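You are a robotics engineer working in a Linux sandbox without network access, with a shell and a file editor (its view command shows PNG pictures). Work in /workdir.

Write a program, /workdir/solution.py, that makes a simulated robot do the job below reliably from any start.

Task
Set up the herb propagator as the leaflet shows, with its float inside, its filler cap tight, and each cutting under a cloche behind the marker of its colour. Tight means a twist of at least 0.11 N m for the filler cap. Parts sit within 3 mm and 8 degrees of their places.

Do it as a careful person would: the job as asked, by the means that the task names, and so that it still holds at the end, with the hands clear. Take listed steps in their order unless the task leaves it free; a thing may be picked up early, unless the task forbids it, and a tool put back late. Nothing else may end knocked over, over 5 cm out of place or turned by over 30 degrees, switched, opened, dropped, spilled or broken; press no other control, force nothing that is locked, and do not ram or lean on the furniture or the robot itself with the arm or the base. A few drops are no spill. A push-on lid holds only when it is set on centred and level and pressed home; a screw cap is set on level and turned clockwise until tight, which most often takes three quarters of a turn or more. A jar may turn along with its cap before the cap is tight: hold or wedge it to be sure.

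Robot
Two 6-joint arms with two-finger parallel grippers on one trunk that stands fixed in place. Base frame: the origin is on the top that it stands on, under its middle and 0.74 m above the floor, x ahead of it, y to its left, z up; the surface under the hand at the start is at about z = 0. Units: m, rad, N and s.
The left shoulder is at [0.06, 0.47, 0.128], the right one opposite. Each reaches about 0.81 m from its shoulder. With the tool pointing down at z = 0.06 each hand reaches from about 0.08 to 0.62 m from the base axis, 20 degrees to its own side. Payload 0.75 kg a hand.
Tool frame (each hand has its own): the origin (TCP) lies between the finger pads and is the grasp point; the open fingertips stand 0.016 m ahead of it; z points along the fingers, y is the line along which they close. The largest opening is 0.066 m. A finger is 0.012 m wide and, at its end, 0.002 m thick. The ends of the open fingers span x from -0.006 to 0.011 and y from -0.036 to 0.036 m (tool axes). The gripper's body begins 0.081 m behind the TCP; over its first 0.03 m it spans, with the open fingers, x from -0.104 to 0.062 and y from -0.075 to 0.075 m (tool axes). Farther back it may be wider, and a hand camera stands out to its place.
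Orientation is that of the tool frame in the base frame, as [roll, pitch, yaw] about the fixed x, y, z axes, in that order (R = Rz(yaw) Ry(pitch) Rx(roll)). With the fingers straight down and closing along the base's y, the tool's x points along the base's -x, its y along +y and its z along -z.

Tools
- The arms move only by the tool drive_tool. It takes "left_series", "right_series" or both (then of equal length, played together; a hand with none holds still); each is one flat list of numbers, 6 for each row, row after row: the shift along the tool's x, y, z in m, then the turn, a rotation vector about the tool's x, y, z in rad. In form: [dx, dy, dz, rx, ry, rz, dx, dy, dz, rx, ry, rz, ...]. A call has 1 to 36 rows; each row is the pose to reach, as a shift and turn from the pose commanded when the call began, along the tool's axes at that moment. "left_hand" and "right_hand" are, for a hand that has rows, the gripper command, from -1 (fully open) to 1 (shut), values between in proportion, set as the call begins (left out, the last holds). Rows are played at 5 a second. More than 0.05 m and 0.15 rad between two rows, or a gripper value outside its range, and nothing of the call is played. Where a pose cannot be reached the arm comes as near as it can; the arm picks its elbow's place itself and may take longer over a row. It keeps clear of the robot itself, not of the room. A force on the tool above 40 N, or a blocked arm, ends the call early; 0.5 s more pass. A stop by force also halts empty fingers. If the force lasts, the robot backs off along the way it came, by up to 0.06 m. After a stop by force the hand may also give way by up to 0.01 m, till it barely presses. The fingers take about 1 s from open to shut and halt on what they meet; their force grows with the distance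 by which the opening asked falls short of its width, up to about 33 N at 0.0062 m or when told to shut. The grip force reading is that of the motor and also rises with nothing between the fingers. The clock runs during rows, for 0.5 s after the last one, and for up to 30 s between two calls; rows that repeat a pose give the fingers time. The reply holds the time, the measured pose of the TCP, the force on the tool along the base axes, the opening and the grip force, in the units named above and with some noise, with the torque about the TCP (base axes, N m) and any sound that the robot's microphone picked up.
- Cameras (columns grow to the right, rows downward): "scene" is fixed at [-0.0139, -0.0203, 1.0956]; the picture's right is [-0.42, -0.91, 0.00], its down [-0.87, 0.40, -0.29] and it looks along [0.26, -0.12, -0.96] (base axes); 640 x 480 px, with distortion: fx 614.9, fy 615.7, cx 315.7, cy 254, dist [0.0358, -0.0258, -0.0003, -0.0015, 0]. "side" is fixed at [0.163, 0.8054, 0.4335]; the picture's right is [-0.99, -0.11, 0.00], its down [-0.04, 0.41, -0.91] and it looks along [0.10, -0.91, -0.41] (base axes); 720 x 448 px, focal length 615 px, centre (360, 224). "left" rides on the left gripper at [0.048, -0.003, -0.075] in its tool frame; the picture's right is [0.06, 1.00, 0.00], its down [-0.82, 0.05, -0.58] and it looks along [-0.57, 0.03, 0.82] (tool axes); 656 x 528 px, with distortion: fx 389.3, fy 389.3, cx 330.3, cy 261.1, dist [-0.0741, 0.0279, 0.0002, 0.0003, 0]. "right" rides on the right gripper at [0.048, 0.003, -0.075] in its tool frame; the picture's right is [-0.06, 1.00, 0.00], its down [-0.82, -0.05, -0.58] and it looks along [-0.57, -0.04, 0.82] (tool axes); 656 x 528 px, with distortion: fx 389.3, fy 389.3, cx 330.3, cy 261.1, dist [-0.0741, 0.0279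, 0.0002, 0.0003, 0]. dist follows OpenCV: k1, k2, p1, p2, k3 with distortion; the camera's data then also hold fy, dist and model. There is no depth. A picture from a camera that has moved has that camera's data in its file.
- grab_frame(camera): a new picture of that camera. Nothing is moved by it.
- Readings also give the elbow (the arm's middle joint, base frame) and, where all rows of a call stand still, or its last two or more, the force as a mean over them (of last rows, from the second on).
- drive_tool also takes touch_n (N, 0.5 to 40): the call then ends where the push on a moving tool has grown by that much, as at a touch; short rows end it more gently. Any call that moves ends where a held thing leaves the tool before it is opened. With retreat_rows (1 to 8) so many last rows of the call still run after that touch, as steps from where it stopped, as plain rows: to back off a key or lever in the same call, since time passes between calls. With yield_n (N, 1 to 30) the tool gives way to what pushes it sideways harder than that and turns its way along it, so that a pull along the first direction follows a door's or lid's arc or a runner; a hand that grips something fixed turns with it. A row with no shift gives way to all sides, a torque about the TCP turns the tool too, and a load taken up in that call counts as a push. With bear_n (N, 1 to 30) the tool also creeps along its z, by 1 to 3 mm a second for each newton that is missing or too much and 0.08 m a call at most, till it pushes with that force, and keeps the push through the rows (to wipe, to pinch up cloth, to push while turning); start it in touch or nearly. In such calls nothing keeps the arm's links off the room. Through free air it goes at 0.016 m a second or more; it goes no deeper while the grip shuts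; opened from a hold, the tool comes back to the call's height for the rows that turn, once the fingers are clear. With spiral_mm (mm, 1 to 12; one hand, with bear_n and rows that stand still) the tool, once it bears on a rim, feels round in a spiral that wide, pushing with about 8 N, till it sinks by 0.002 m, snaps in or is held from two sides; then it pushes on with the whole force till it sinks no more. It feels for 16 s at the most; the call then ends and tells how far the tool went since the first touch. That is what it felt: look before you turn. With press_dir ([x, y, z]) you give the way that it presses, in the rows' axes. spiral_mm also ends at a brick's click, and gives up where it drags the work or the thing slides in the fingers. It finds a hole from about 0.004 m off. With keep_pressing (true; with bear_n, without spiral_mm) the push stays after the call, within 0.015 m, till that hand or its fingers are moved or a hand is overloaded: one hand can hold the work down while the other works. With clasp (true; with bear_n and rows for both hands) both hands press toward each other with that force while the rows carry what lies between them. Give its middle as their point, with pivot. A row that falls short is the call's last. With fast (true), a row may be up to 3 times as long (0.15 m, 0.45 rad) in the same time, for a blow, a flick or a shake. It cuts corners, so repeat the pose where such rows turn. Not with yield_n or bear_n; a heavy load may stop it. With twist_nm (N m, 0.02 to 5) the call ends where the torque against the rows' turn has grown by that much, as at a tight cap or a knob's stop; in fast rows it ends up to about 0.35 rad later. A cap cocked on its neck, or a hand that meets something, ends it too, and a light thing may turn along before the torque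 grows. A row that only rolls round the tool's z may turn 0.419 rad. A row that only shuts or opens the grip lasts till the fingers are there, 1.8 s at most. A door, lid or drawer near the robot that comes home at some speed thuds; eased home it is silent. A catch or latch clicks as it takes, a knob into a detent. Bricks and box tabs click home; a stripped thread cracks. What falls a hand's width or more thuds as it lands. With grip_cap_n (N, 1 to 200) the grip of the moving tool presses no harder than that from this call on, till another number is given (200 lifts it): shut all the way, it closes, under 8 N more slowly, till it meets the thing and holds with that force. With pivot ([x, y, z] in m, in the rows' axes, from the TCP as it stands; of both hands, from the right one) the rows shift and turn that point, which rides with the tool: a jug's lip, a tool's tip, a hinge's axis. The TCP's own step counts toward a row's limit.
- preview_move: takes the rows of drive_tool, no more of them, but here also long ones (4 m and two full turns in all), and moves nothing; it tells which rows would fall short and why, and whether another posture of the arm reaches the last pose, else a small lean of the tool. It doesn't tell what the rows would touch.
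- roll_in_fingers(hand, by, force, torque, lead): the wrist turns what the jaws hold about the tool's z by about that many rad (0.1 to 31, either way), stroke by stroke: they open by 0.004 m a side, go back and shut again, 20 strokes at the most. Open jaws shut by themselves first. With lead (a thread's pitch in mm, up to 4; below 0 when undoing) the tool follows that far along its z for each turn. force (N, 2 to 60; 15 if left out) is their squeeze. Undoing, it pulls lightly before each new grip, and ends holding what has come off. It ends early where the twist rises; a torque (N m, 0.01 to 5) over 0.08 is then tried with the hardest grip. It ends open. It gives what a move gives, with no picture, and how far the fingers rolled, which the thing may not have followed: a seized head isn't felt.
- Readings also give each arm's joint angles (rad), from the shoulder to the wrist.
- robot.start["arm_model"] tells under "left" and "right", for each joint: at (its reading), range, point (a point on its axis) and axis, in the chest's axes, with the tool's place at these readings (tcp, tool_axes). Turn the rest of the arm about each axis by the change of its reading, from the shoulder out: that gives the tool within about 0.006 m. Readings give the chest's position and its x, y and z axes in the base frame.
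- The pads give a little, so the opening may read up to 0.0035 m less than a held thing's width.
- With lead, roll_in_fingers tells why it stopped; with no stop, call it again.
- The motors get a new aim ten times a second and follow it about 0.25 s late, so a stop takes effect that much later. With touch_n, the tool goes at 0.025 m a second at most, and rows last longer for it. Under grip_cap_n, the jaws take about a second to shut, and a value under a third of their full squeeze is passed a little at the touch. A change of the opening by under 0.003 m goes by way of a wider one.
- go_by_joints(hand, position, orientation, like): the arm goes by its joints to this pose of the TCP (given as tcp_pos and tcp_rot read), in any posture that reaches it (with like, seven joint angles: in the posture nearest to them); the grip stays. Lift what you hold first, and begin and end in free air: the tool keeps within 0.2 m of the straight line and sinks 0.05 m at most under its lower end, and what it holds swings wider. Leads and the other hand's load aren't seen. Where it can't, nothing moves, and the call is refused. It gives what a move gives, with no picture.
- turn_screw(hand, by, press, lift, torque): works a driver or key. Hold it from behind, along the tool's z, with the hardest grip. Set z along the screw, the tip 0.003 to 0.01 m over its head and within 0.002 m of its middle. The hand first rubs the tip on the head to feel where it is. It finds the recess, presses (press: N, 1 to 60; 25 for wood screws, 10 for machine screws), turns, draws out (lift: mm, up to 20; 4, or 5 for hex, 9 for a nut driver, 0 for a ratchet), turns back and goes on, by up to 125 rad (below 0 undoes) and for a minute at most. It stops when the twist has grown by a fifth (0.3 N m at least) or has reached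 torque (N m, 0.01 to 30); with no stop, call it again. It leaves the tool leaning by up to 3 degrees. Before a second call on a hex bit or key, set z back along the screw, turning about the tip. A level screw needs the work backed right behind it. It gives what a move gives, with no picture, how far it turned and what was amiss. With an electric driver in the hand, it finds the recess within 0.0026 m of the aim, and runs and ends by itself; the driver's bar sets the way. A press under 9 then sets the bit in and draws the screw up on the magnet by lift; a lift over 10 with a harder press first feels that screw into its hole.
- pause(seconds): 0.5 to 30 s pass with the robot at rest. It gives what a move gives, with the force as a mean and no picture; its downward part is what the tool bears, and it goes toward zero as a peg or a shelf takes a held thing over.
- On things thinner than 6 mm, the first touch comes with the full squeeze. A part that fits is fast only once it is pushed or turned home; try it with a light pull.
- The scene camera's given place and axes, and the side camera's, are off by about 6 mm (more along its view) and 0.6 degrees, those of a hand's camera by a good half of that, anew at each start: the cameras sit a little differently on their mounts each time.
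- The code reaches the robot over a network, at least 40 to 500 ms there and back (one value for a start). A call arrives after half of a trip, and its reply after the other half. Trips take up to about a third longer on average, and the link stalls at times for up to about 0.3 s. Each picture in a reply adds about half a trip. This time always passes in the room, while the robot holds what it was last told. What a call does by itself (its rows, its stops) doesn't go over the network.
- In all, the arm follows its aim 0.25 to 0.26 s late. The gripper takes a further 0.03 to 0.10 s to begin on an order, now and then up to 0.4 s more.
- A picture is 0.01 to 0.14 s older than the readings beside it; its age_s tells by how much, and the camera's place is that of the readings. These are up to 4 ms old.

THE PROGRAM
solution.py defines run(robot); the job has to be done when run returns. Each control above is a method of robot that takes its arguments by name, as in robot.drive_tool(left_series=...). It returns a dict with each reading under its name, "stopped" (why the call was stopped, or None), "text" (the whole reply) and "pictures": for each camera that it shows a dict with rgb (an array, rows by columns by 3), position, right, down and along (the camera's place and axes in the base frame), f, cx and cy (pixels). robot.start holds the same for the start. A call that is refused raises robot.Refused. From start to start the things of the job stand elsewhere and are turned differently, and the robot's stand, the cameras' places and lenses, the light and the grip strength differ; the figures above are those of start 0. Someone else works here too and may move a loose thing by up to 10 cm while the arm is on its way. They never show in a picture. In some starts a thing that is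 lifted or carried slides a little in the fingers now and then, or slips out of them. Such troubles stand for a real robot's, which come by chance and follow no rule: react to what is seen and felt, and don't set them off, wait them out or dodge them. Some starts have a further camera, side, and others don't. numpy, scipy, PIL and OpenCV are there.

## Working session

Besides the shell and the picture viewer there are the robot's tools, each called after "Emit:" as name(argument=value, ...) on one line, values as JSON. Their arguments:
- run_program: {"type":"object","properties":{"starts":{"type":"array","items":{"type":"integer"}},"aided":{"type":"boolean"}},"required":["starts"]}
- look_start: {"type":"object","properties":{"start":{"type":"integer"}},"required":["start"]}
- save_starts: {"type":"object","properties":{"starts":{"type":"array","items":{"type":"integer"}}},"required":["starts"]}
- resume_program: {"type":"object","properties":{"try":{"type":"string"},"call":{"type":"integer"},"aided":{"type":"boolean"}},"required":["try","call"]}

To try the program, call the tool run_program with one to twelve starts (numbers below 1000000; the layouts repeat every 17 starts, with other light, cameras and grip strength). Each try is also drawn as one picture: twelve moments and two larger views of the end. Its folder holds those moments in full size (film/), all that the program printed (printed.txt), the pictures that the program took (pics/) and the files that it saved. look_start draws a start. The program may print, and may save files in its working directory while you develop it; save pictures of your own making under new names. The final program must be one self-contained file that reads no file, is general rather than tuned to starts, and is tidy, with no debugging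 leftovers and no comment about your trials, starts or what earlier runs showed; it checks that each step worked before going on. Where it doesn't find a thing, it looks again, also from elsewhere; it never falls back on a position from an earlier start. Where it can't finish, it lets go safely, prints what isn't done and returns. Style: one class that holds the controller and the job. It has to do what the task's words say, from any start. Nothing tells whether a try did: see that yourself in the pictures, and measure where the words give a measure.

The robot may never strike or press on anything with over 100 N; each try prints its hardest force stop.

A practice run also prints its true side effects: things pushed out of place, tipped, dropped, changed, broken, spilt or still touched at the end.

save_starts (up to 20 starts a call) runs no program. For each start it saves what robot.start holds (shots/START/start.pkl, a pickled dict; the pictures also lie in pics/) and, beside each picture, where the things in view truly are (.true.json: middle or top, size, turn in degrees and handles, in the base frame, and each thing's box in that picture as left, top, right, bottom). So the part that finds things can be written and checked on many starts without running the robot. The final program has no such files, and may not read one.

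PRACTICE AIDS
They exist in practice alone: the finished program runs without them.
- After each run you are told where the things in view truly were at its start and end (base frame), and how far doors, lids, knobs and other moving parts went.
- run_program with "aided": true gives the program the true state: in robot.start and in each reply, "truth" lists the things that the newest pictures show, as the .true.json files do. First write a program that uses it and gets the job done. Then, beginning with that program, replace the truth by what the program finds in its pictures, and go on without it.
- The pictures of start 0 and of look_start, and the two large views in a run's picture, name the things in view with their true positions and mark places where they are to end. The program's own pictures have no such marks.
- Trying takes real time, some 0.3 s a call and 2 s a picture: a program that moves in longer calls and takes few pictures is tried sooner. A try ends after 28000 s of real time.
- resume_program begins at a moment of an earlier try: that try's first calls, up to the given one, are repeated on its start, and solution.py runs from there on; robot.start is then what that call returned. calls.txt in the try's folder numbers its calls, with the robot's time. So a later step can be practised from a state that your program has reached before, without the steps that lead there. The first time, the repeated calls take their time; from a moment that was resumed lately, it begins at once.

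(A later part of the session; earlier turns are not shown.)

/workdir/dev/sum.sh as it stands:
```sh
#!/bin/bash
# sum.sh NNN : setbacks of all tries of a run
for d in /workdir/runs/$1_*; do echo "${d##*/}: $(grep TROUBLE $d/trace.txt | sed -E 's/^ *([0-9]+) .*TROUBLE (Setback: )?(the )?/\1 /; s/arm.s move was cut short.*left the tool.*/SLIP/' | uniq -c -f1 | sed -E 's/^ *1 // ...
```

Emit:
run_program(starts=[170,172,173,175,177,181,182,185], aided=true)

```text
start 170: the program ran to its end; ended at 1055 s after 845 calls; force stops 0; side effects: none; picture: runs/045_start170/film.png
truly, at the start (base frame, m): stoneware trough middle [0.263, -0.031, 0.031], turned 24.0 degrees; level float middle [0.231, 0.315, 0.048], turned -89.0 degrees; pot deck middle [0.408, 0.234, 0.034], turned -89.0 degrees; net pot middle [0.137, -0.251, 0.021], turned -92.0 degrees; basil cutting middle [0.335, -0.42, 0.047], turned -90.0 degrees; basil marker middle [0.245, -0.34, 0.034], turned -90.0 degrees; cloche middle [0.263, 0.243, 0.051], turned -89.0 degrees; net pot middle [0.463, -0.318, 0.032], turned 117.0 degrees; sage cutting middle [0.335, -0.26, 0.047], turned -90.0 degrees; sage marker middle [0.245, -0.415, 0.034], turned -90.0 degrees; cloche middle [0.225, 0.15, 0.051], turned -89.0 degrees; net pot middle [0.215, -0.514, 0.021], turned -4.0 degrees; oregano cutting middle [0.279, -0.3, 0.026], turned 57.0 degrees; oregano marker middle [0.245, -0.265, 0.034], turned -90.0 degrees; cloche middle [0.313, 0.157, 0.051], turned -89.0 degrees; filler cap middle [0.291, 0.317, 0.016], turned -89.0 degrees
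truly, at the end (base frame, m): stoneware trough middle [0.263, -0.031, 0.031], turned 24.0 degrees; level float middle [0.31, -0.042, 0.046], turned -121.0 degrees; pot deck middle [0.262, -0.031, 0.072], turned 24.0 degrees; net pot middle [0.254, -0.013, 0.056], turned 78.0 degrees; basil cutting middle [0.185, -0.045, 0.091], turned -34.0 degrees; basil marker middle [0.21, -0.099, 0.094], turned 25.0 degrees; cloche middle [0.186, -0.044, 0.111], turned -124.0 degrees; net pot middle [0.186, -0.044, 0.056], turned -137.0 degrees; sage cutting middle [0.253, -0.013, 0.091], turned -52.0 degrees; sage marker middle [0.278, -0.067, 0.094], turned 25.0 degrees; cloche middle [0.323, 0.018, 0.111], turned -88.0 degrees; net pot middle [0.322, 0.018, 0.056], turned -163.0 degrees; oregano cutting middle [0.322, 0.019, 0.091], turned -47.0 degrees; oregano marker middle [0.348, -0.037, 0.094], turned 24.0 degrees; cloche middle [0.255, -0.013, 0.111], turned -94.0 degrees; filler cap middle [0.242, -0.077, 0.085], turned -11.0 degrees
The propagator is set up.
GRADE yellow cutting 2.3/0
time 1054 calls 845 cpu 146

start 172: the program ran to its end; ended at 1327 s after 849 calls; force stops 0; side effects: none; picture: runs/045_start172/film.png
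truly, at the start (base frame, m): stoneware trough middle [0.293, 0.148, 0.031], turned -10.0 degrees; level float middle [0.235, 0.466, 0.048], turned -90.0 degrees; pot deck middle [0.43, 0.469, 0.029], turned 91.0 degrees; net pot middle [0.1, -0.154, 0.024], turned 139.0 degrees; basil cutting middle [0.327, -0.254, 0.047], turned -92.0 degrees; basil marker middle [0.24, -0.171, 0.034], turned -92.0 degrees; cloche middle [0.265, 0.394, 0.051], turned -90.0 degrees; net pot middle [0.549, -0.243, 0.024], turned 22.0 degrees; sage cutting middle [0.332, -0.095, 0.047], turned -92.0 degrees; sage marker middle [0.237, -0.246, 0.034], turned -92.0 degrees; cloche middle [0.226, 0.301, 0.051], turned -90.0 degrees; net pot middle [0.144, -0.05, 0.021], turned -132.0 degrees; oregano cutting middle [0.31, -0.18, 0.047], turned -68.0 degrees; oregano marker middle [0.242, -0.096, 0.034], turned -92.0 degrees; cloche middle [0.314, 0.307, 0.051], turned -90.0 degrees; filler cap middle [0.295, 0.467, 0.016], turned -90.0 degrees
truly, at the end (base frame, m): stoneware trough middle [0.294, 0.146, 0.031], turned -9.0 degrees; level float middle [0.326, 0.111, 0.046], turned -136.0 degrees; pot deck middle [0.294, 0.145, 0.072], turned -9.0 degrees; net pot middle [0.223, 0.177, 0.056], turned -128.0 degrees; basil cutting middle [0.223, 0.177, 0.091], turned -166.0 degrees; basil marker middle [0.213, 0.117, 0.094], turned -9.0 degrees; cloche middle [0.298, 0.164, 0.111], turned -117.0 degrees; net pot middle [0.298, 0.164, 0.056], turned 99.0 degrees; sage cutting middle [0.298, 0.165, 0.091], turned -82.0 degrees; sage marker middle [0.287, 0.107, 0.094], turned -9.0 degrees; cloche middle [0.223, 0.177, 0.111], turned -101.0 degrees; net pot middle [0.371, 0.152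, 0.056], turned -110.0 degrees; oregano cutting middle [0.371, 0.152, 0.091], turned -114.0 degrees; oregano marker middle [0.362, 0.094, 0.094], turned -9.0 degrees; cloche middle [0.372, 0.151, 0.111], turned -102.0 degrees; filler cap middle [0.252, 0.118, 0.085], turned 170.0 degrees
The propagator is set up.
GRADE all within 2 mm
time 1326 calls 849 cpu 159

start 173: the program ran to its end; ended at 1168 s after 942 calls; force stops 0; side effects: none; picture: runs/045_start173/film.png
truly, at the start (base frame, m): stoneware trough middle [0.332, -0.051, 0.031], turned -93.0 degrees; level float middle [0.222, 0.317, 0.048], turned -90.0 degrees; pot deck middle [0.4, 0.353, 0.027], turned -77.0 degrees; net pot middle [0.529, -0.396, 0.024], turned -123.0 degrees; basil cutting middle [0.308, -0.415, 0.047], turned -90.0 degrees; basil marker middle [0.218, -0.335, 0.034], turned -90.0 degrees; cloche middle [0.252, 0.245, 0.051], turned -90.0 degrees; net pot middle [0.192, -0.112, 0.024], turned 124.0 degrees; sage cutting middle [0.308, -0.255, 0.047], turned -90.0 degrees; sage marker middle [0.218, -0.41, 0.034], turned -90.0 degrees; cloche middle [0.212, 0.152, 0.051], turned -90.0 degrees; net pot middle [0.427, -0.527, 0.021], turned -5.0 degrees; oregano cutting middle [0.308, -0.335, 0.047], turned -90.0 degrees; oregano marker middle [0.218, -0.26, 0.034], turned -90.0 degrees; cloche middle [0.3, 0.158, 0.051], turned -90.0 degrees; filler cap middle [0.282, 0.318, 0.016], turned -90.0 degrees
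truly, at the end (base frame, m): stoneware trough middle [0.333, -0.051, 0.031], turned -92.0 degrees; level float middle [0.3, -0.087, 0.046], turned -110.0 degrees; pot deck middle [0.333, -0.05, 0.072], turned -92.0 degrees; net pot middle [0.353, -0.052, 0.056], turned 1.0 degrees; basil cutting middle [0.355, 0.025, 0.091], turned -51.0 degrees; basil marker middle [0.296, 0.027, 0.094], turned -92.0 degrees; cloche middle [0.349, -0.125, 0.111], turned -173.0 degrees; net pot middle [0.356, 0.024, 0.056], turned -142.0 degrees; sage cutting middle [0.353, -0.052, 0.091], turned -81.0 degrees; sage marker middle [0.293, -0.048, 0.094], turned -92.0 degrees; cloche middle [0.354, -0.052, 0.111], turned -106.0 degrees; net pot middle [0.349, -0.126, 0.056], turned -168.0 degrees; oregano cutting middle [0.348, -0.125, 0.091], turned -68.0 degrees; oregano marker middle [0.292, -0.123, 0.094], turned -92.0 degrees; cloche middle [0.356, 0.023, 0.111], turned -96.0 degrees; filler cap middle [0.301, -0.011, 0.085], turned -3.0 degrees
The propagator is set up.
GRADE cloche 2.4/0
time 1167 calls 942 cpu 178

start 175: the program ran to its end; ended at 3121 s after 1224 calls; force stops 0; side effects: none; picture: runs/045_start175/film.png
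truly, at the start (base frame, m): stoneware trough middle [0.199, 0.042, 0.031], turned 47.0 degrees; level float middle [0.229, 0.407, 0.048], turned -89.0 degrees; pot deck middle [0.406, 0.326, 0.034], turned -89.0 degrees; net pot middle [0.534, -0.386, 0.021], turned -135.0 degrees; basil cutting middle [0.335, -0.32, 0.047], turned -90.0 degrees; basil marker middle [0.245, -0.24, 0.034], turned -90.0 degrees; cloche middle [0.276, 0.332, 0.051], turned -108.0 degrees; net pot middle [0.114, -0.189, 0.024], turned 43.0 degrees; sage cutting middle [0.335, -0.16, 0.047], turned -90.0 degrees; sage marker middle [0.245, -0.315, 0.034], turned -90.0 degrees; cloche middle [0.222, 0.242, 0.051], turned -89.0 degrees; net pot middle [0.527, -0.282, 0.021], turned 50.0 degrees; oregano cutting middle [0.266, -0.257, 0.026], turned -43.0 degrees; oregano marker middle [0.245, -0.165, 0.034], turned -90.0 degrees; cloche middle [0.31, 0.249, 0.051], turned -89.0 degrees; filler cap middle [0.289, 0.408, 0.016], turned -89.0 degrees
truly, at the end (base frame, m): stoneware trough middle [0.199, 0.041, 0.031], turned 47.0 degrees; level float middle [0.247, 0.048, 0.046], turned -133.0 degrees; pot deck middle [0.199, 0.042, 0.072], turned 47.0 degrees; net pot middle [0.236, 0.112, 0.056], turned -172.0 degrees; basil cutting middle [0.133, 0.001, 0.091], turned -44.0 degrees; basil marker middle [0.244, -0.259, 0.028], turned 1.0 degrees; cloche middle [0.277, 0.332, 0.051], turned -108.0 degrees; net pot middle [0.134, 0.0, 0.056], turned 127.0 degrees; sage cutting middle [0.186, 0.056, 0.091], turned -53.0 degrees; sage marker middle [0.257, -0.322, 0.034], turned -90.0 degrees; cloche middle [0.222, 0.242, 0.051], turned -89.0 degrees; net pot middle [0.185, 0.057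, 0.056], turned 23.0 degrees; oregano cutting middle [0.428, -0.433, 0.018], turned -112.0 degrees; oregano marker middle [0.259, -0.172, 0.034], turned -90.0 degrees; cloche middle [0.31, 0.249, 0.051], turned -89.0 degrees; filler cap middle [0.198, -0.008, 0.085], turned -69.0 degrees
The propagator is set up.
GRADE cloche 264.3/0, red marker 238.2/91, pot 2.0/0, cloche 199.9/0, blue marker 343.2/0, pot 2.2/0, yellow cutting 580.3/103, cloche 145.9/0, yellow marker 249.7/5
time 3121 calls 1224 cpu 1019

start 177: the program ran to its end; ended at 1650 s after 953 calls; force stops 0; side effects: none; picture: runs/045_start177/film.png
truly, at the start (base frame, m): stoneware trough middle [0.23, -0.011, 0.031], turned 80.0 degrees; level float middle [0.231, 0.358, 0.048], turned -91.0 degrees; pot deck middle [0.444, 0.364, 0.027], turned -1.0 degrees; net pot middle [0.44, -0.482, 0.021], turned -179.0 degrees; basil cutting middle [0.335, -0.37, 0.047], turned -90.0 degrees; basil marker middle [0.245, -0.29, 0.034], turned -90.0 degrees; cloche middle [0.261, 0.285, 0.051], turned -91.0 degrees; net pot middle [0.495, -0.303, 0.024], turned -16.0 degrees; sage cutting middle [0.335, -0.21, 0.047], turned -90.0 degrees; sage marker middle [0.245, -0.365, 0.034], turned -90.0 degrees; cloche middle [0.22, 0.193, 0.051], turned -91.0 degrees; net pot middle [0.403, -0.103, 0.024], turned 105.0 degrees; oregano cutting middle [0.335, -0.289, 0.047], turned -90.0 degrees; oregano marker middle [0.245, -0.215, 0.034], turned -90.0 degrees; cloche middle [0.308, 0.198, 0.051], turned -91.0 degrees; filler cap middle [0.291, 0.358, 0.016], turned -91.0 degrees
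truly, at the end (base frame, m): stoneware trough middle [0.23, -0.01, 0.031], turned 80.0 degrees; level float middle [0.266, 0.021, 0.046], turned -134.0 degrees; pot deck middle [0.231, -0.01, 0.072], turned 80.0 degrees; net pot middle [0.225, 0.067, 0.056], turned -128.0 degrees; basil cutting middle [0.198, -0.081, 0.091], turned -37.0 degrees; basil marker middle [0.257, -0.091, 0.094], turned 80.0 degrees; cloche middle [0.211, -0.007, 0.111], turned -111.0 degrees; net pot middle [0.212, -0.008, 0.056], turned 29.0 degrees; sage cutting middle [0.211, -0.007, 0.091], turned -76.0 degrees; sage marker middle [0.27, -0.017, 0.094], turned 80.0 degrees; cloche middle [0.225, 0.067, 0.111], turned -108.0 degrees; net pot middle [0.198, -0.081, 0.056], turned 94.0 degrees; oregano cutting middle [0.226, 0.067, 0.091], turned -43.0 degrees; oregano marker middle [0.283, 0.057, 0.094], turned 80.0 degrees; cloche middle [0.199, -0.08, 0.111], turned -121.0 degrees; filler cap middle [0.258, -0.053, 0.085], turned -26.0 degrees
The propagator is set up.
GRADE all within 2 mm
time 1649 calls 953 cpu 228

start 181: the program ran to its end; ended at 1141 s after 882 calls; force stops 0; side effects: none; picture: runs/045_start181/film.png
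truly, at the start (base frame, m): stoneware trough middle [0.32, 0.04, 0.031], turned -84.0 degrees; level float middle [0.173, 0.414, 0.048], turned -86.0 degrees; pot deck middle [0.353, 0.339, 0.034], turned -86.0 degrees; net pot middle [0.093, -0.244, 0.021], turned 96.0 degrees; basil cutting middle [0.285, -0.32, 0.047], turned -90.0 degrees; basil marker middle [0.195, -0.24, 0.034], turned -90.0 degrees; cloche middle [0.189, 0.337, 0.051], turned 8.0 degrees; net pot middle [0.145, -0.036, 0.024], turned 139.0 degrees; sage cutting middle [0.285, -0.16, 0.047], turned -90.0 degrees; sage marker middle [0.195, -0.315, 0.034], turned -90.0 degrees; cloche middle [0.173, 0.248, 0.051], turned -86.0 degrees; net pot middle [0.277, -0.429, 0.021], turned -34.0 degrees; oregano cutting middle [0.285, -0.24, 0.047], turned -90.0 degrees; oregano marker middle [0.195, -0.165, 0.034], turned -90.0 degrees; cloche middle [0.261, 0.259, 0.051], turned -86.0 degrees; filler cap middle [0.233, 0.417, 0.016], turned -86.0 degrees
truly, at the end (base frame, m): stoneware trough middle [0.32, 0.04, 0.031], turned -84.0 degrees; level float middle [0.294, -0.001, 0.046], turned 21.0 degrees; pot deck middle [0.32, 0.039, 0.072], turned -84.0 degrees; net pot middle [0.339, 0.041, 0.056], turned 76.0 degrees; basil cutting middle [0.332, 0.117, 0.091], turned -115.0 degrees; basil marker middle [0.272, 0.11, 0.094], turned -85.0 degrees; cloche middle [0.338, 0.04, 0.111], turned -9.0 degrees; net pot middle [0.331, 0.117, 0.056], turned -140.0 degrees; sage cutting middle [0.338, 0.04, 0.091], turned 95.0 degrees; sage marker middle [0.281, 0.035, 0.094], turned -84.0 degrees; cloche middle [0.331, 0.116, 0.111], turned -73.0 degrees; net pot middle [0.345, -0.034, 0.056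], turned 173.0 degrees; oregano cutting middle [0.346, -0.034, 0.091], turned -86.0 degrees; oregano marker middle [0.287, -0.039, 0.094], turned -84.0 degrees; cloche middle [0.344, -0.033, 0.111], turned -129.0 degrees; filler cap middle [0.282, 0.073, 0.085], turned -154.0 degrees
The propagator is set up.
GRADE cloche 2.8/0
time 1141 calls 882 cpu 204

start 182: the program ran to its end; ended at 1384 s after 1050 calls; force stops 0; side effects: none; picture: runs/045_start182/film.png
truly, at the start (base frame, m): stoneware trough middle [0.257, -0.004, 0.031], turned -91.0 degrees; level float middle [0.235, 0.365, 0.048], turned -90.0 degrees; pot deck middle [0.41, 0.28, 0.034], turned -90.0 degrees; net pot middle [0.139, -0.239, 0.021], turned -49.0 degrees; basil cutting middle [0.335, -0.37, 0.047], turned -91.0 degrees; basil marker middle [0.245, -0.29, 0.034], turned -90.0 degrees; cloche middle [0.265, 0.292, 0.051], turned -90.0 degrees; net pot middle [0.093, -0.327, 0.024], turned -14.0 degrees; sage cutting middle [0.335, -0.21, 0.047], turned -90.0 degrees; sage marker middle [0.245, -0.365, 0.034], turned -90.0 degrees; cloche middle [0.225, 0.2, 0.051], turned -90.0 degrees; net pot middle [0.436, 0.068, 0.024], turned 20.0 degrees; oregano cutting middle [0.369, -0.348, 0.026], turned 35.0 degrees; oregano marker middle [0.245, -0.215, 0.034], turned -90.0 degrees; cloche middle [0.313, 0.205, 0.051], turned -90.0 degrees; filler cap middle [0.295, 0.365, 0.016], turned -90.0 degrees
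truly, at the end (base frame, m): stoneware trough middle [0.257, -0.005, 0.031], turned -90.0 degrees; level float middle [0.226, -0.043, 0.046], turned -135.0 degrees; pot deck middle [0.258, -0.006, 0.072], turned -90.0 degrees; net pot middle [0.277, -0.08, 0.056], turned -62.0 degrees; basil cutting middle [0.277, 0.069, 0.091], turned 177.0 degrees; basil marker middle [0.22, 0.07, 0.094], turned -90.0 degrees; cloche middle [0.277, -0.006, 0.111], turned -126.0 degrees; net pot middle [0.277, -0.005, 0.056], turned -86.0 degrees; sage cutting middle [0.276, -0.005, 0.091], turned -13.0 degrees; sage marker middle [0.218, -0.005, 0.094], turned -90.0 degrees; cloche middle [0.278, -0.081, 0.111], turned -129.0 degrees; net pot middle [0.277, 0.069, 0.056], turned -65.0 degrees; oregano cutting middle [0.277, -0.08, 0.091], turned -110.0 degrees; oregano marker middle [0.219, -0.08, 0.094], turned -90.0 degrees; cloche middle [0.277, 0.069, 0.111], turned -102.0 degrees; filler cap middle [0.224, 0.032, 0.085], turned 179.0 degrees
The propagator is set up.
GRADE red marker 2.2/5
time 1384 calls 1050 cpu 209

start 185: the program ran to its end; ended at 1434 s after 1025 calls; force stops 0; side effects: none; picture: runs/045_start185/film.png
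truly, at the start (base frame, m): stoneware trough middle [0.26, -0.007, 0.031], turned 117.0 degrees; level float middle [0.227, 0.368, 0.048], turned -91.0 degrees; pot deck middle [0.401, 0.281, 0.034], turned -91.0 degrees; net pot middle [0.117, -0.297, 0.024], turned 83.0 degrees; basil cutting middle [0.341, -0.463, 0.018], turned 135.0 degrees; basil marker middle [0.245, -0.29, 0.034], turned -90.0 degrees; cloche middle [0.256, 0.295, 0.051], turned -91.0 degrees; net pot middle [0.14, -0.189, 0.021], turned 100.0 degrees; sage cutting middle [0.335, -0.21, 0.047], turned -90.0 degrees; sage marker middle [0.245, -0.365, 0.034], turned -90.0 degrees; cloche middle [0.215, 0.203, 0.051], turned -91.0 degrees; net pot middle [0.506, -0.312, 0.024], turned -52.0 degrees; oregano cutting middle [0.335, -0.289, 0.047], turned -90.0 degrees; oregano marker middle [0.245, -0.215, 0.034], turned -90.0 degrees; cloche middle [0.303, 0.207, 0.051], turned -91.0 degrees; filler cap middle [0.287, 0.368, 0.016], turned -91.0 degrees
truly, at the end (base frame, m): stoneware trough middle [0.262, -0.005, 0.031], turned 118.0 degrees; level float middle [0.271, 0.041, 0.046], turned -116.0 degrees; pot deck middle [0.261, -0.006, 0.072], turned 118.0 degrees; net pot middle [0.28, -0.081, 0.056], turned 79.0 degrees; basil cutting middle [0.28, -0.081, 0.091], turned -73.0 degrees; basil marker middle [0.331, -0.053, 0.094], turned 118.0 degrees; cloche middle [0.245, -0.015, 0.111], turned -134.0 degrees; net pot middle [0.209, 0.052, 0.056], turned -63.0 degrees; sage cutting middle [0.245, -0.014, 0.091], turned -50.0 degrees; sage marker middle [0.298, 0.014, 0.094], turned 118.0 degrees; cloche middle [0.21, 0.052, 0.111], turned -107.0 degrees; net pot middle [0.244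, -0.014, 0.056], turned -86.0 degrees; oregano cutting middle [0.209, 0.052, 0.091], turned 38.0 degrees; oregano marker middle [0.262, 0.08, 0.094], turned 118.0 degrees; cloche middle [0.28, -0.082, 0.111], turned -84.0 degrees; filler cap middle [0.309, -0.023, 0.085], turned -17.0 degrees
The propagator is set up.
GRADE blue marker 2.1/5
time 1434 calls 1025 cpu 206
```

```bash
cd /workdir; dev/sum.sh 045 70 60; for d in runs/045_*; do echo $d $(stat -c %y $d/trace.txt | cut -c12-19); done
```

```text
045_start170: 737 blue marker isn't where it was.|844 The propagator is set up.|
045_start172: 239 pot isn't where it was.|848 The propagator is set up.|
045_start173: 2x 570 cloche doesn't sit right.|941 The propagator is set up.|
045_start175: 491 pot doesn't sit right.|549 pot isn't where it was.|2x 613 pot has swung in the fingers.|916 yellow cutting isn't where it was.|2x 960 fingers met something on their way to the yellow cutting.|1044 yellow cutting isn't where it was.|1098 right SLIP|3x 1128 fingers met something on their way to the yellow cutting.|1223 The propagator is set up.|
045_start177: 619 cloche doesn't sit right.|952 The propagator is set up.|
045_start181: 37 left arm would fall short.|56 left SLIP|2x 67 left arm would fall short.|881 The propagator is set up.|
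045_start182: 478 blue cutting doesn't sit right.|497 fingers closed to 47.8 mm on the blue cutting.|520 fingers closed to 46.9 mm on the blue cutting.|2x 544 blue cutting has swung in the fingers.|574 blue cutting doesn't go into its place.|853 cloche doesn't sit right.|1049 The propagator is set up.|
045_start185: 548 yellow cutting isn't where it was put.|769 cloche isn't where it was.|1024 The propagator is set up.|
runs/045_start170 05:33:06
runs/045_start172 05:35:34
runs/045_start173 05:35:16
runs/045_start175 06:06:38
runs/045_start177 05:41:06
runs/045_start181 05:34:49
runs/045_start182 05:39:24
runs/045_start185 05:39:23
```

```bash
cd /workdir; grep -E "PLAN|TROUBLE|SURVEY|VERIFY" runs/045_start175/trace.txt | cut -c1-150 | sed -n 14,110p
```

```text
 491 1394.4  TROUBLE Setback: the pot doesn't sit right.
 495 1400.7  SURVEY missing, doubt ['yellow cutting', 'yellow marker'] []
 495 1400.7  PLAN pot left (0, 0, 0) 1.2 seat [130 -2 58]
 537 1474.7  VERIFY pot True [-74.6 17.6 -36.5] rot [0.2 0.1 42.6]
 539 1477.9  PLAN pot right (0, -90, 0) 3.4 TABLE [529 -391 26]
 549 1499.9  TROUBLE Setback: the pot isn't where it was.
 554 1506.8  PLAN pot right (0, -90, 0) 3.4 TABLE [520 -289 22]
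 598 1572.3  PLAN pot right (0, 30, 0) 1.8 seat [401 -499 19]
 613 1598.5  TROUBLE Setback: the pot has swung in the fingers.
 615 1603.0  SURVEY missing, doubt ['pot'] []
 615 1603.0  PLAN pot right HELD 0.4 seat [403 -500 45]
 618 1612.2  TROUBLE Setback: the pot has swung in the fingers.
 620 1618.3  SURVEY missing, doubt ['pot'] []
 620 1618.3  PLAN pot right HELD 0.8 seat [179 54 127]
 649 1662.2  VERIFY pot True [1.0 20.4 -37.2] rot [1.0 0.4 -34.3]
 655 1674.6  PLAN pot right (0, -90, 0) 4.0 TABLE [529 -390 19]
 693 1730.7  PLAN pot right (0, 30, 0) 1.4 seat [419 -462 20]
 736 1793.0  VERIFY pot True [76.5 20.7 -36.2] rot [0.5 -0.5 -54.9]
 738 1796.0  PLAN red cutting right (0, 0, 0) 0.4 seat [330 -324 52]
 783 1869.3  VERIFY red cutting True [-76.1 18.2 -15.7] rot [-1.6 0.7 4.7]
 850 2101.1  SURVEY missing, doubt ['yellow cutting'] []
 850 2101.1  PLAN blue cutting right (0, -10, 0) 0.5 seat [329 -163 51]
 899 2173.8  VERIFY blue cutting True [1.5 19.4 -14.6] rot [0.9 -0.1 -7.4]
 911 2204.2  PLAN yellow cutting right (1, 110, 0) 6.8 TABLE [259 -260 25]
 916 2217.2  TROUBLE Setback: the yellow cutting isn't where it was.
 937 2286.5  SURVEY missing, doubt ['yellow marker'] []
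 937 2286.5  PLAN yellow cutting right (1, 110, 0) 6.8 TABLE [260 -260 29]
 960 2323.9  TROUBLE Setback: the fingers met something on their way to the yellow cutting.
 991 2451.3  SURVEY missing, doubt ['yellow marker'] []
 991 2451.3  PLAN yellow cutting right (1, 130, 0) 7.5 TABLE [271 -262 28]
 997 2468.8  TROUBLE Setback: the fingers met something on their way to the yellow cutting.
1036 2616.7  PLAN yellow cutting right (1, 130, 0) 7.9 TABLE [271 -260 24]
1044 2637.2  TROUBLE Setback: the yellow cutting isn't where it was.
1077 2763.3  SURVEY missing, doubt ['yellow marker'] []
1077 2763.3  PLAN yellow cutting right (1, -90, 0) 8.9 TABLE [272 -262 26]
1098 2815.8  TROUBLE Setback: the right arm's move was cut short (stopped in row 9 (right hand): the held thing left the tool).
1119 2898.4  PLAN yellow cutting right (1, -100, 0) 5.8 TABLE [327 -283 23]
1128 2922.1  TROUBLE Setback: the fingers met something on their way to the yellow cutting.
1135 2930.6  PLAN yellow cutting right (1, 120, 0) 6.9 TABLE [324 -281 25]
1147 2956.9  TROUBLE Setback: the fingers met something on their way to the yellow cutting.
1154 2967.1  PLAN yellow cutting right (1, -80, 0) 7.5 TABLE [325 -281 26]
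1167 2991.6  TROUBLE Setback: the fingers met something on their way to the yellow cutting.
1190 3065.2  PLAN yellow cutting right (1, 130, 0) 7.9 TABLE [325 -280 26]
1223 3120.6  TROUBLE The propagator is set up.
```

View /workdir/runs/045_start175/film.png

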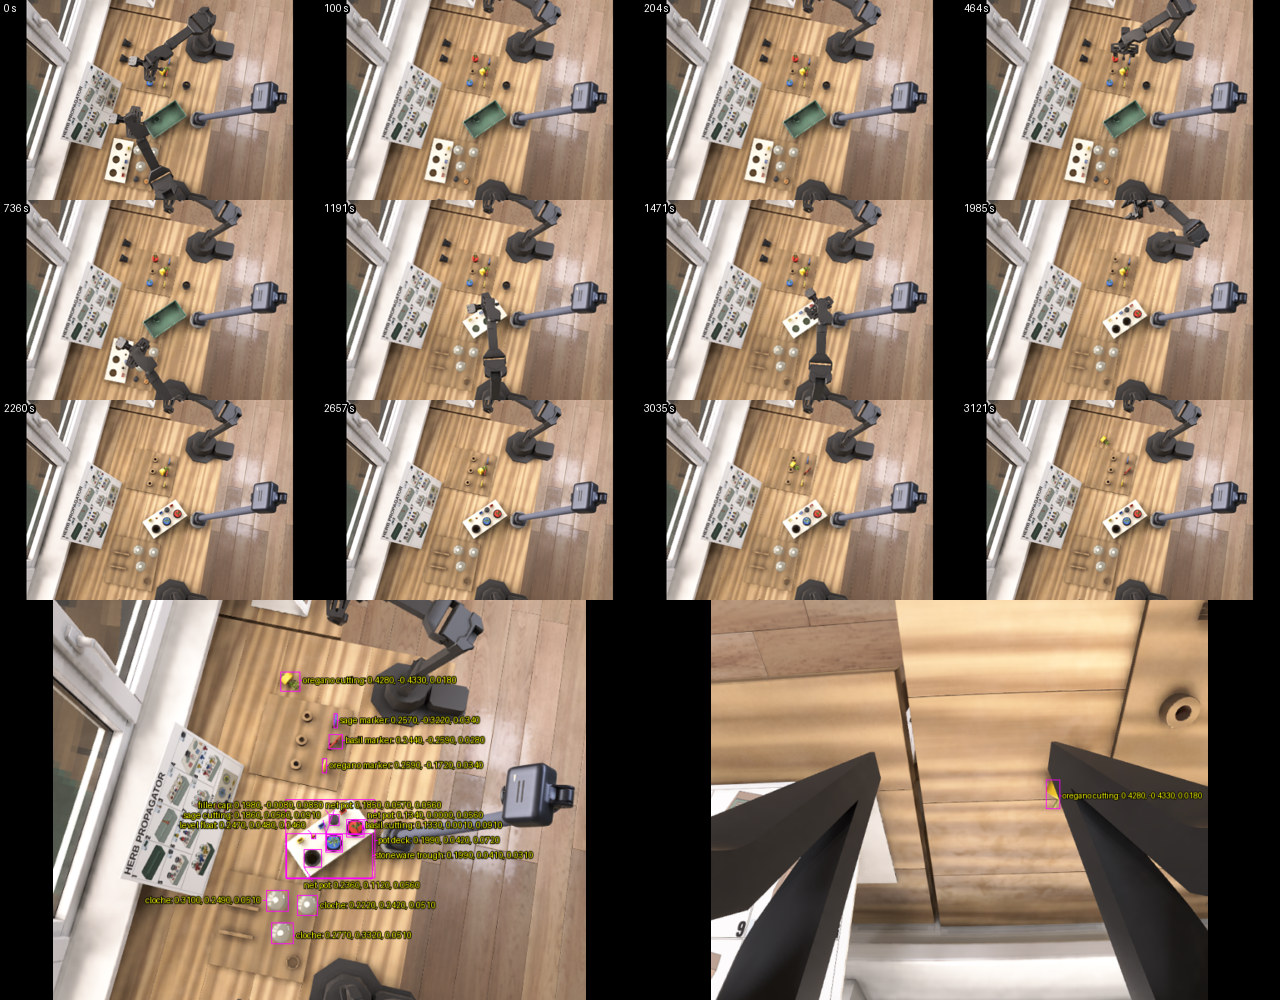

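```bash
cd /workdir; cat src/c_vision.py
```

```text
# ---------------------------------------------------------------- pictures

def bleached(colour, glare):
    """Adds to the map of a colour the patches of glare that border on it."""
    patches = cv2.connectedComponents(np.uint8(glare > 0))[1]
    border = np.bincount(patches.ravel(), cv2.dilate(np.uint8(colour > 0.8), None).ravel())
    return np.maximum(colour, 0.7 * glare * (border > 0.01 * np.bincount(patches.ravel()))[patches])


def likeness(rgb, paint):
    """How much each pixel looks like a paint rather than like the wooden table."""
    r, g, b = np.moveaxis(rgb, -1, 0)
    low, top = np.minimum(np.minimum(r, g), b), np.maximum(np.maximum(r, g), b) + 8
    glare = ramp(g / max(g.max(), 220), 0.9, 0.96)
    if paint == "glare":
        return glare
    if paint == "sheen":
        return ramp(top / max(top.max(), 228), 0.88, 0.94) * ramp(low / top, 0.35, 0.5)
    if paint == "white":
        return low / 255 * ramp(low / top, 0.35, 0.8)
    if paint in ("glass", "paper"):
        return ramp((r - b) / top, 0.55, 0.05) * ramp(top, 35, 80) * ramp((g - r) / top, 0.22, 0.1)
    if paint == "black":
        return ramp(np.log(top), 5.4, 3.9) * ramp((r - b) / top, 0.55, 0.12) * ramp((g - r) / top, 0.25, 0.08)
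    if paint == "red":
        return ramp((r - g) / top, 0.28, 0.55) * ramp((g - b) / top, 0.28, 0.14)
    if paint == "blue":
        return ramp((b - r) / top, 0.1, 0.4) * ramp((b - g) / top, 0.0, 0.12)
    if paint == "yellow":
        return bleached(ramp((2 * g - b - r) / top, 0.1, 0.35) * ramp((g - r) / top, 0.08, 0.01), glare)
    if paint == "orange":
        orange = ramp((r - b) / top, 0.45, 0.75) * ramp((g - b) / top, 0.1, 0.2) * ramp((r - g) / top, 0.1, 0.4)
        return bleached(orange, ramp(r / max(r.max(), 220), 0.92, 0.97) * ramp((r - b) / top, 0.12, 0.22))
    if paint == "green":
        return ramp((g - r) / top, -0.06, 0.14) * ramp((b - g) / top, 0.12, 0.02)
    if paint == "leaf":
        return ramp((g - r) / top, -0.06, 0.06) * ramp((g - b) / top, 0.05, 0.2) * (1 - glare)
    if paint == "warm":
        return np.clip(5 * (r - g) / top, -0.7, 0.7) + (b / 255) ** 3
    if paint == "bright":
        return np.log(top) / 1.5
    if paint == "rim":
        return likeness(rgb, "green") + np.log(top) / 1.5
    return np.zeros_like(r)


def view_of(picture):
    axes = Rotation.from_matrix(np.c_[picture["right"], picture["down"], picture["along"]])
    return Record(rgb=cv2.GaussianBlur(np.asarray(picture["rgb"], np.float32), (0, 0), 0.7), maps={},
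                  size=np.array(np.shape(picture["rgb"])[1::-1]), f=picture["f"],
                  focal=np.array([picture["f"], picture.get("fy", picture["f"])]),
                  centre=np.array([picture["cx"], picture["cy"]]) - 0.5,
                  lens=picture.get("dist", np.zeros(5)),
                  pose=from_twist(np.r_[picture["position"], axes.as_rotvec()]))


def paint_map(view, paint):
    if paint not in view.maps:
        view.maps[paint] = likeness(view.rgb, paint).astype(np.float32)
    return view.maps[paint]


def spots_of(points):
    return points[..., :2] / np.maximum(points[..., 2:], 1e-3)


def pixels(view, spots):
    x, y = spots[..., 0], spots[..., 1]
    k1, k2, p1, p2, k3 = view.lens
    square = np.minimum(x * x + y * y, 2.0)
    gain = 1 + square * (k1 + square * (k2 + square * k3))
    skew = np.clip(2 * (p1 * y + p2 * x), -0.1, 0.1)
    bent = np.stack([x * (gain + skew) + p2 * square, y * (gain + skew) + p1 * square], -1)
    return bent * view.focal + view.centre


def sample(image, at):
    return cv2.remap(image, at.astype(np.float32), None, cv2.INTER_LINEAR, borderMode=cv2.BORDER_REPLICATE)


def in_frame(view, at, margin=3):
    return ((at > margin) & (at < view.size - 1 - margin)).all(-1)


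def uncovered(view, bodies, paints):
    """A picture that is 0 where the bodies' solids of these paints show, and 1 elsewhere."""
    mask = np.ones(view.size[::-1], np.uint8)
    for shape, pose in bodies:
        for solid in (solid for solid in shape.solids if solid.paint in paints):
            points = carry(pose, solid.skin)
            points = points[points[:, 2] > 0.01]
            if len(points) > 3:
                cv2.fillConvexPoly(mask, cv2.convexHull(pixels(view, spots_of(points)).astype(np.int32)), 0)
    mask[[0, -1]] = mask[:, [0, -1]] = 0
    return cv2.erode(mask, np.ones((5, 5), np.uint8)).astype(np.float32)


def visible_edges(view, shape, pose, others):
    """The points of a shape's contour at which the picture should change from one paint to another."""
    points, tangents = joined([contour(solid, invert(pose)[:3, 3]) for solid in shape.solids])
    seen, tangents = carry(pose, points), tangents @ pose[:3, :3].T
    spots = spots_of(seen)
    along = tangents[:, :2] - spots * tangents[:, 2:]
    normals = unit(along[:, ::-1] * [1, -1])

    def sides(bodies, chosen):
        nudge = normals[chosen] * 0.2 / view.f
        found = cast(bodies, np.r_[spots[chosen] - nudge, spots[chosen] + nudge])
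        return [column.reshape(2, -1) for column in found]

    def shows(chosen, depth, paint):
        return ((paint[0] != paint[1]) & ~np.isin(paint, ("blind", "leaf", "soft", "flank")).any(0)
                & (depth.min(0) > seen[chosen, 2] - 4 * MM))

    chosen = np.flatnonzero((seen[:, 2] > 0.02) & (norm(along, axis=1) > 0.25))
    depth, paint = sides([(shape, pose)], chosen)
    keep = shows(chosen, depth, paint)
    whole = max(keep.sum(), 1)
    keep &= in_frame(view, pixels(view, spots[chosen]))
    chosen, depth, paint = chosen[keep], depth[:, keep], paint[:, keep]
    other_depth, other_paint = sides(others, chosen)
    other_paint[(other_paint == "blind") & (other_depth > seen[chosen, 2] + 0.02)] = ""
    other_paint[other_paint == "rim"] = "green"
    other_depth += 2 * MM
    depth, paint = np.minimum(depth, other_depth), np.where(other_depth < depth, other_paint, paint)
    paint[(paint == "white") & (paint[::-1] == "glass")] = "warm"
    keep = shows(chosen, depth, paint)
    chosen = chosen[keep]
    return Record(points=points[chosen], spots=spots[chosen], normals=normals[chosen], paints=paint[:, keep],
                  exposed=len(chosen) / whole)


def sidedness(view, edges, at):
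    """For each edge, how much more the pixels in its row of `at` look like its first side than its second."""
    signs = {paint: (edges.paints[0] == paint) * 1.0 - (edges.paints[1] == paint) for paint in np.unique(edges.paints)}
    return sum(sign[:, None] * sample(paint_map(view, paint), at) for paint, sign in signs.items())


def slide_edges(view, edges, pose, reach):
    """Shifts a pose by up to `reach` pixels so as to set most edges on a fitting change of colour."""
    seen = carry(pose, edges.points)
    steps = np.linspace(-reach, reach, min(2 * int(reach) + 1, 35))
    shifts = np.array(list(itertools.product(steps, steps)))
    votes = 0
    for across in np.array([1.2, 1.5 + reach / 12]) / view.f:
        first, second = [sidedness(view, edges, pixels(view, spots_of(seen) + edges.normals * side)[:, None] + shifts)
                         for side in (-across, across)]
        votes = votes + np.clip(first - second, -0.1, 0.3).mean(0)
    votes *= 1 - 0.15 * (shifts ** 2).sum(1) / reach ** 2
    return votes.max(), shift(*shifts[votes.argmax()] * seen[:, 2].mean() / view.f) @ pose


def find_edges(view, edges, reach):
    """How many pixels along its normal each edge shows in the picture, and whether it does."""
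    steps = np.arange(-reach - 3.0, reach + 4)
    at = pixels(view, edges.spots[:, None] + edges.normals[:, None] * steps[:, None] / view.f)
    fitting = sidedness(view, edges, at)
    contrast = (fitting[:, :-6] + fitting[:, 1:-5] - fitting[:, 5:-1] - fitting[:, 6:]) / 2
    colours = sample(view.rgb, at)
    slope = norm(colours[:, 3:-1] - colours[:, 1:-3], axis=2)
    before, here, after, steps = slope[:, :-2], slope[:, 1:-1], slope[:, 2:], steps[3:-3]
    wooden = np.isin(edges.paints, ("wood", "bright")).any(0)[:, None]
    contrast = np.maximum(contrast, wooden * 0.2 * ramp(here, 10, 30))
    score = np.minimum(contrast, 0.6) * np.sqrt(np.minimum(here, 60))
    faintest = np.where((edges.paints == "yellow").any(0), 10, 4)[:, None]
    score *= (here >= before) & (here > after) & (here > faintest) & (contrast > 0.06)
    score *= np.exp(-0.5 * (steps / (0.7 * reach + 0.5)) ** 2)
    best = np.arange(len(score)), score.argmax(1)
    bend = np.minimum(before[best] - 2 * here[best] + after[best], -1e-6)
    return steps[best[1]] + 0.5 * (before[best] - after[best]) / bend, score[best] > 0


def veiled(view, shape, edges):
    """Which edges of a shape are hidden by glare on its glass, by its own leaves or by the sheen on its top."""
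    def beside(paint, gap):
        at = pixels(view, edges.spots[:, None] + edges.normals[:, None] * np.c_[[-gap, gap]] / view.f)
        return sample(paint_map(view, paint), at)

    paints = {solid.paint for solid in shape.solids}
    if "glass" in paints:
        return beside("glare", 1.5).min(1) > 0.9
    if paints <= set(STATIONS):
        return (beside("sheen", 2.5).max(1) > 0.5) & (edges.points[:, 2] > shape.skin[:, 2].max() - 0.1 * MM)
    return beside("leaf" if "leaf" in paints else "", 1.5).max(1) > 0.5


def snap_outline(view, shape, pose, expected, prior, others, reach):
    """Moves a shape from a pose before the camera until its edges lie on the picture's nearby ones."""
    for span in [span for span in (16, 10, 6, 4) if span <= reach] + [3, 3]:
        edges = visible_edges(view, shape, pose, others)
        if len(edges.points) < 12:
            return None
        (offset, found), hidden = find_edges(view, edges, span), veiled(view, shape, edges)
        found &= ~hidden
        target = (edges.spots * edges.normals).sum(1) + offset / view.f
        for scale in np.array([2, 2, 1, 1]) * max(span / 5, 0.7):
            seen = carry(pose, edges.points)
            level = (spots_of(seen) * edges.normals).sum(1)
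            miss = (target - level) * view.f
            pull = (np.c_[edges.normals, -level] / seen[:, 2:] * view.f) @ pose[:3, :3]
            slopes = np.c_[pull, np.cross(edges.points, pull)]
            weight = found / (1 + (miss / scale) ** 2) ** 2 / (2 * scale) ** 2
            information = slopes.T @ (slopes * weight[:, None])
            push = slopes.T @ (weight * miss) - prior @ between(expected, pose)
            pose = pose @ from_twist(np.linalg.solve(information + prior, push))
    change = between(expected, pose)
    matched = found & (np.abs(miss) < max(1.2, 0.5 * MM * view.f / seen[:, 2].mean()))
    return Record(pose=pose, information=information, evidence=(information + prior) @ change, edges=edges,
                  surprise=change @ prior @ change, matched=matched, share=matched.mean() / (1 - 0.7 * hidden.mean()))


def fit_outline(view, shape, expected, spread, others, guess=None):
    """Fits a shape that is expected at a pose with a covariance; None if too little of it is in sight."""
    reaches = [4]
    if guess is None:
        middle = carry(expected, shape.middle)
        lever, scale = adjoint(invert(shift(*middle)) @ expected), view.f / max(middle[2], 0.06)
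        variances = np.diag(lever @ spread @ lever.T)
        slack, swing = scale * np.sqrt([9 * variances[:2].max(), 4 * variances[3:].max() * shape.radius ** 2])
        guess, edges = expected, visible_edges(view, shape, expected, others)
        if len(edges.points) < 12:
            return None
        if slack > 3:
            spin = 2 * np.sqrt(spread[5, 5])
            count = min(int(spin * shape.radius * scale / 3), 7)
            poses = [expected @ shift(*shape.middle) @ turn("z", spin * i / max(count, 1)) @ shift(*-shape.middle)
                     for i in range(-count, count + 1)]
            guess = max((slide_edges(view, edges, pose, min(slack, 70)) for pose in poses), key=first_of)[1]
        if swing > 2:
            reaches.append(4 + swing)
    fits = [snap_outline(view, shape, guess, expected, np.linalg.inv(spread), others, reach) for reach in reaches]
    return max(filter(None, fits), key=lambda fit: fit.share - 0.005 * fit.surprise, default=None)


def fit_noise(view, fit, flaw):
    """The covariance that blur, glare and flaws of the model leave in a fitted pose."""
    middle = fit.edges.points.mean(0)
    sight = middle - invert(fit.pose)[:3, 3]
    size = 2 * norm(fit.edges.points - middle, axis=1).mean()
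    flaw = (0.3 * norm(sight) / view.f + flaw) / fit.share ** 2
    noise = np.diag(np.repeat([flaw, flaw / size + 0.001], 3) ** 2)
    noise[:3, :3] += np.outer(sight, sight) * (flaw / size) ** 2
    lever = adjoint(shift(*middle))
    return lever @ noise @ lever.T


def match_silhouettes(view, thing, poses, free, slack):
    """Slides the thing's silhouette over the picture by up to `slack`, for poses that share a line of sight.

    Returns, for each pose, how well the silhouette fits at best and the spot where its middle then is.
    """
    middle = carry(poses[0], thing.shape.middle)
    half = 30 if thing.kind in ("deck", "marker", "float") else 16
    pitch = 1.15 * thing.shape.radius * norm(middle) / middle[2] ** 2 / half
    play = int(slack / middle[2] / pitch) + 1
    steps = np.arange(-half - play, half + play + 1) * pitch
    grid = np.stack(np.meshgrid(steps, steps), -1) + spots_of(middle)
    at = pixels(view, grid)
    clear = np.float32(sample(free, at) > 0.5)

    def slide(image, stencil):
        return cv2.matchTemplate(image * clear, stencil, cv2.TM_CCORR)

    patches = {paint: cv2.GaussianBlur(sample(paint_map(view, paint), at), (0, 0), 0.8) for paint in thing.paints}
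    results = []
    for pose in poses:
        drawn = cast([(thing.shape, pose)], grid[play:-play, play:-play].reshape(-1, 2))[1].reshape(2 * half + 1, -1)
        window = cv2.dilate(np.float32(drawn != ""), np.ones((13, 13)))
        area, score = slide(clear, window) + 1e-3, 0
        for paint, weight in thing.paints.items():
            stencil = cv2.GaussianBlur(np.float32((drawn == paint) | (drawn == "soft")), (0, 0), 0.8)
            shown, mean = np.maximum(slide(clear, stencil), 0), slide(patches[paint], window) / area
            spread = np.maximum(slide(clear, stencil ** 2) - shown ** 2 / area, 0.5)
            scatter = np.maximum(slide(patches[paint] ** 2, window) - area * mean ** 2, 0.1)
            common = slide(patches[paint], stencil) - shown * mean
            score = score + (weight * common / np.sqrt(spread * scatter) * ramp(common / spread, 0, 0.25)
                             * ramp(shown / (stencil.sum() + 1e-3), 0.1, 0.8) ** 0.5)
        row, column = np.unravel_index(score.argmax(), score.shape)
        results.append((score[row, column], grid[row + half, column + half]))
    return results


def likely_spots(view, camera, thing, free):
    """The spots of the picture at which the thing's main paint gathers over the table."""
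    pitch, height = 4 * MM, carry(thing.rests[0].pose, thing.shape.middle)[2]
    xs, ys = np.meshgrid(np.arange(-0.06, 0.72, pitch), np.arange(-0.72, 0.72, pitch), indexing="ij")
    seen = carry(invert(camera), np.stack([xs, ys, np.full(xs.shape, height)], -1))
    spots = spots_of(seen)
    at = pixels(view, spots)
    clear = sample(free, at) * (seen[..., 2] > 0.05).astype(np.float32)
    paint = sample(paint_map(view, next(iter(thing.paints))), at) * clear
    size = (0.15 if thing.kind in ("marker", "float") else 0.3) * thing.shape.radius / pitch
    window = (2 * int(4 * size) + 1,) * 2
    ground = cv2.blur(paint, window) / np.maximum(cv2.blur(clear, window), 1e-3)
    heat = cv2.GaussianBlur(paint - ground * clear, (0, 0), size)
    found, least = [], max(0.05, 0.3 * heat.max())
    while len(found) < 6 and heat.max() > least:
        peak = np.unravel_index(heat.argmax(), heat.shape)
        found.append(spots[peak])
        heat[np.hypot(xs - xs[peak], ys - ys[peak]) < thing.shape.radius] = 0
    return found


def on_level(camera, spot, height):
    """Where the line of sight through a spot reaches a height."""
    ray = camera[:3, :3] @ np.r_[spot, 1]
    return camera[:3, 3] + ray * (height - camera[2, 3]) / min(ray[2], -0.05)


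def looseness(thing, pose, shifts, turns):
    """The covariance of a thing's pose that may shift along the room's axes and turn about its middle."""
    lever = adjoint(invert(pose) @ shift(*carry(pose, thing.shape.middle)))
    if thing.round:
        lever[5] = 0
    spreads = np.r_[np.broadcast_to(shifts, 3), np.broadcast_to(turns, 3)]
    return lever @ np.diag(spreads ** 2) @ lever.T + 1e-10 * np.eye(6)


def recognise(view, camera, thing, rests, others, spots=None, floor=0.0):
    """Searches the picture for a thing in any of some ways to lie on a floor; gives the best find or None."""
    hiding = {"blind", "paper", *thing.paints}
    if thing.kind in ("pot", "cap", "cloche"):
        hiding = hiding - {"white"} if floor else hiding | {"green", "white"}
    if thing.colour == "yellow" and not floor:
        hiding |= {"white", "glass"}
    if thing.kind == "float":
        hiding = {"paper", "red", "yellow"}
    camera, free = shift(z=-floor) @ camera, uncovered(view, others, hiding)
    guesses = []
    for spot, rest in itertools.product(spots or likely_spots(view, camera, thing, free), rests):
        height = carry(rest.pose, thing.shape.middle)[2]
        if camera[2, 3] < height + 0.02:
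            continue
        poses = [turn("z", yaw * DEG) @ rest.pose for yaw in rest.yaws]
        place = invert(camera) @ shift(*on_level(camera, spot, height)[:2])
        matches = match_silhouettes(view, thing, [place @ pose for pose in poses], free, 0.6 * thing.shape.radius)
        guesses += [Record(score=score - rest.rarity, pose=shift(*on_level(camera, best, height)[:2]) @ pose, rest=rest)
                    for (score, best), pose in sorted(zip(matches, poses), key=lambda match: -match[0][0])[:3]]
    finds, crisp = [], 0.6 if floor else min(thing.crisp, view.crisp)
    for guess in sorted(guesses, key=lambda guess: -guess.score)[:max(5, 2 * len(rests))]:
        if guess.score > 0.45:
            doubt = looseness(thing, guess.pose, [0.05 * thing.shape.radius] * 2 + [6 * MM],
                              np.hypot([guess.rest.wobble] * 2 + [0.1], 0.02))
            fit = fit_outline(view, thing.shape, invert(camera) @ guess.pose, doubt, others)
            if fit and fit.share > crisp and fit.edges.exposed > 0.3 and fit.surprise < 60:
                guess.score += 0.5 * fit.share - 0.005 * fit.surprise
                guess.pose, guess.fitted = shift(z=floor) @ guess.pose, fit.pose
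                finds.append(guess)
    return max(finds, key=lambda find: find.score, default=None)
```

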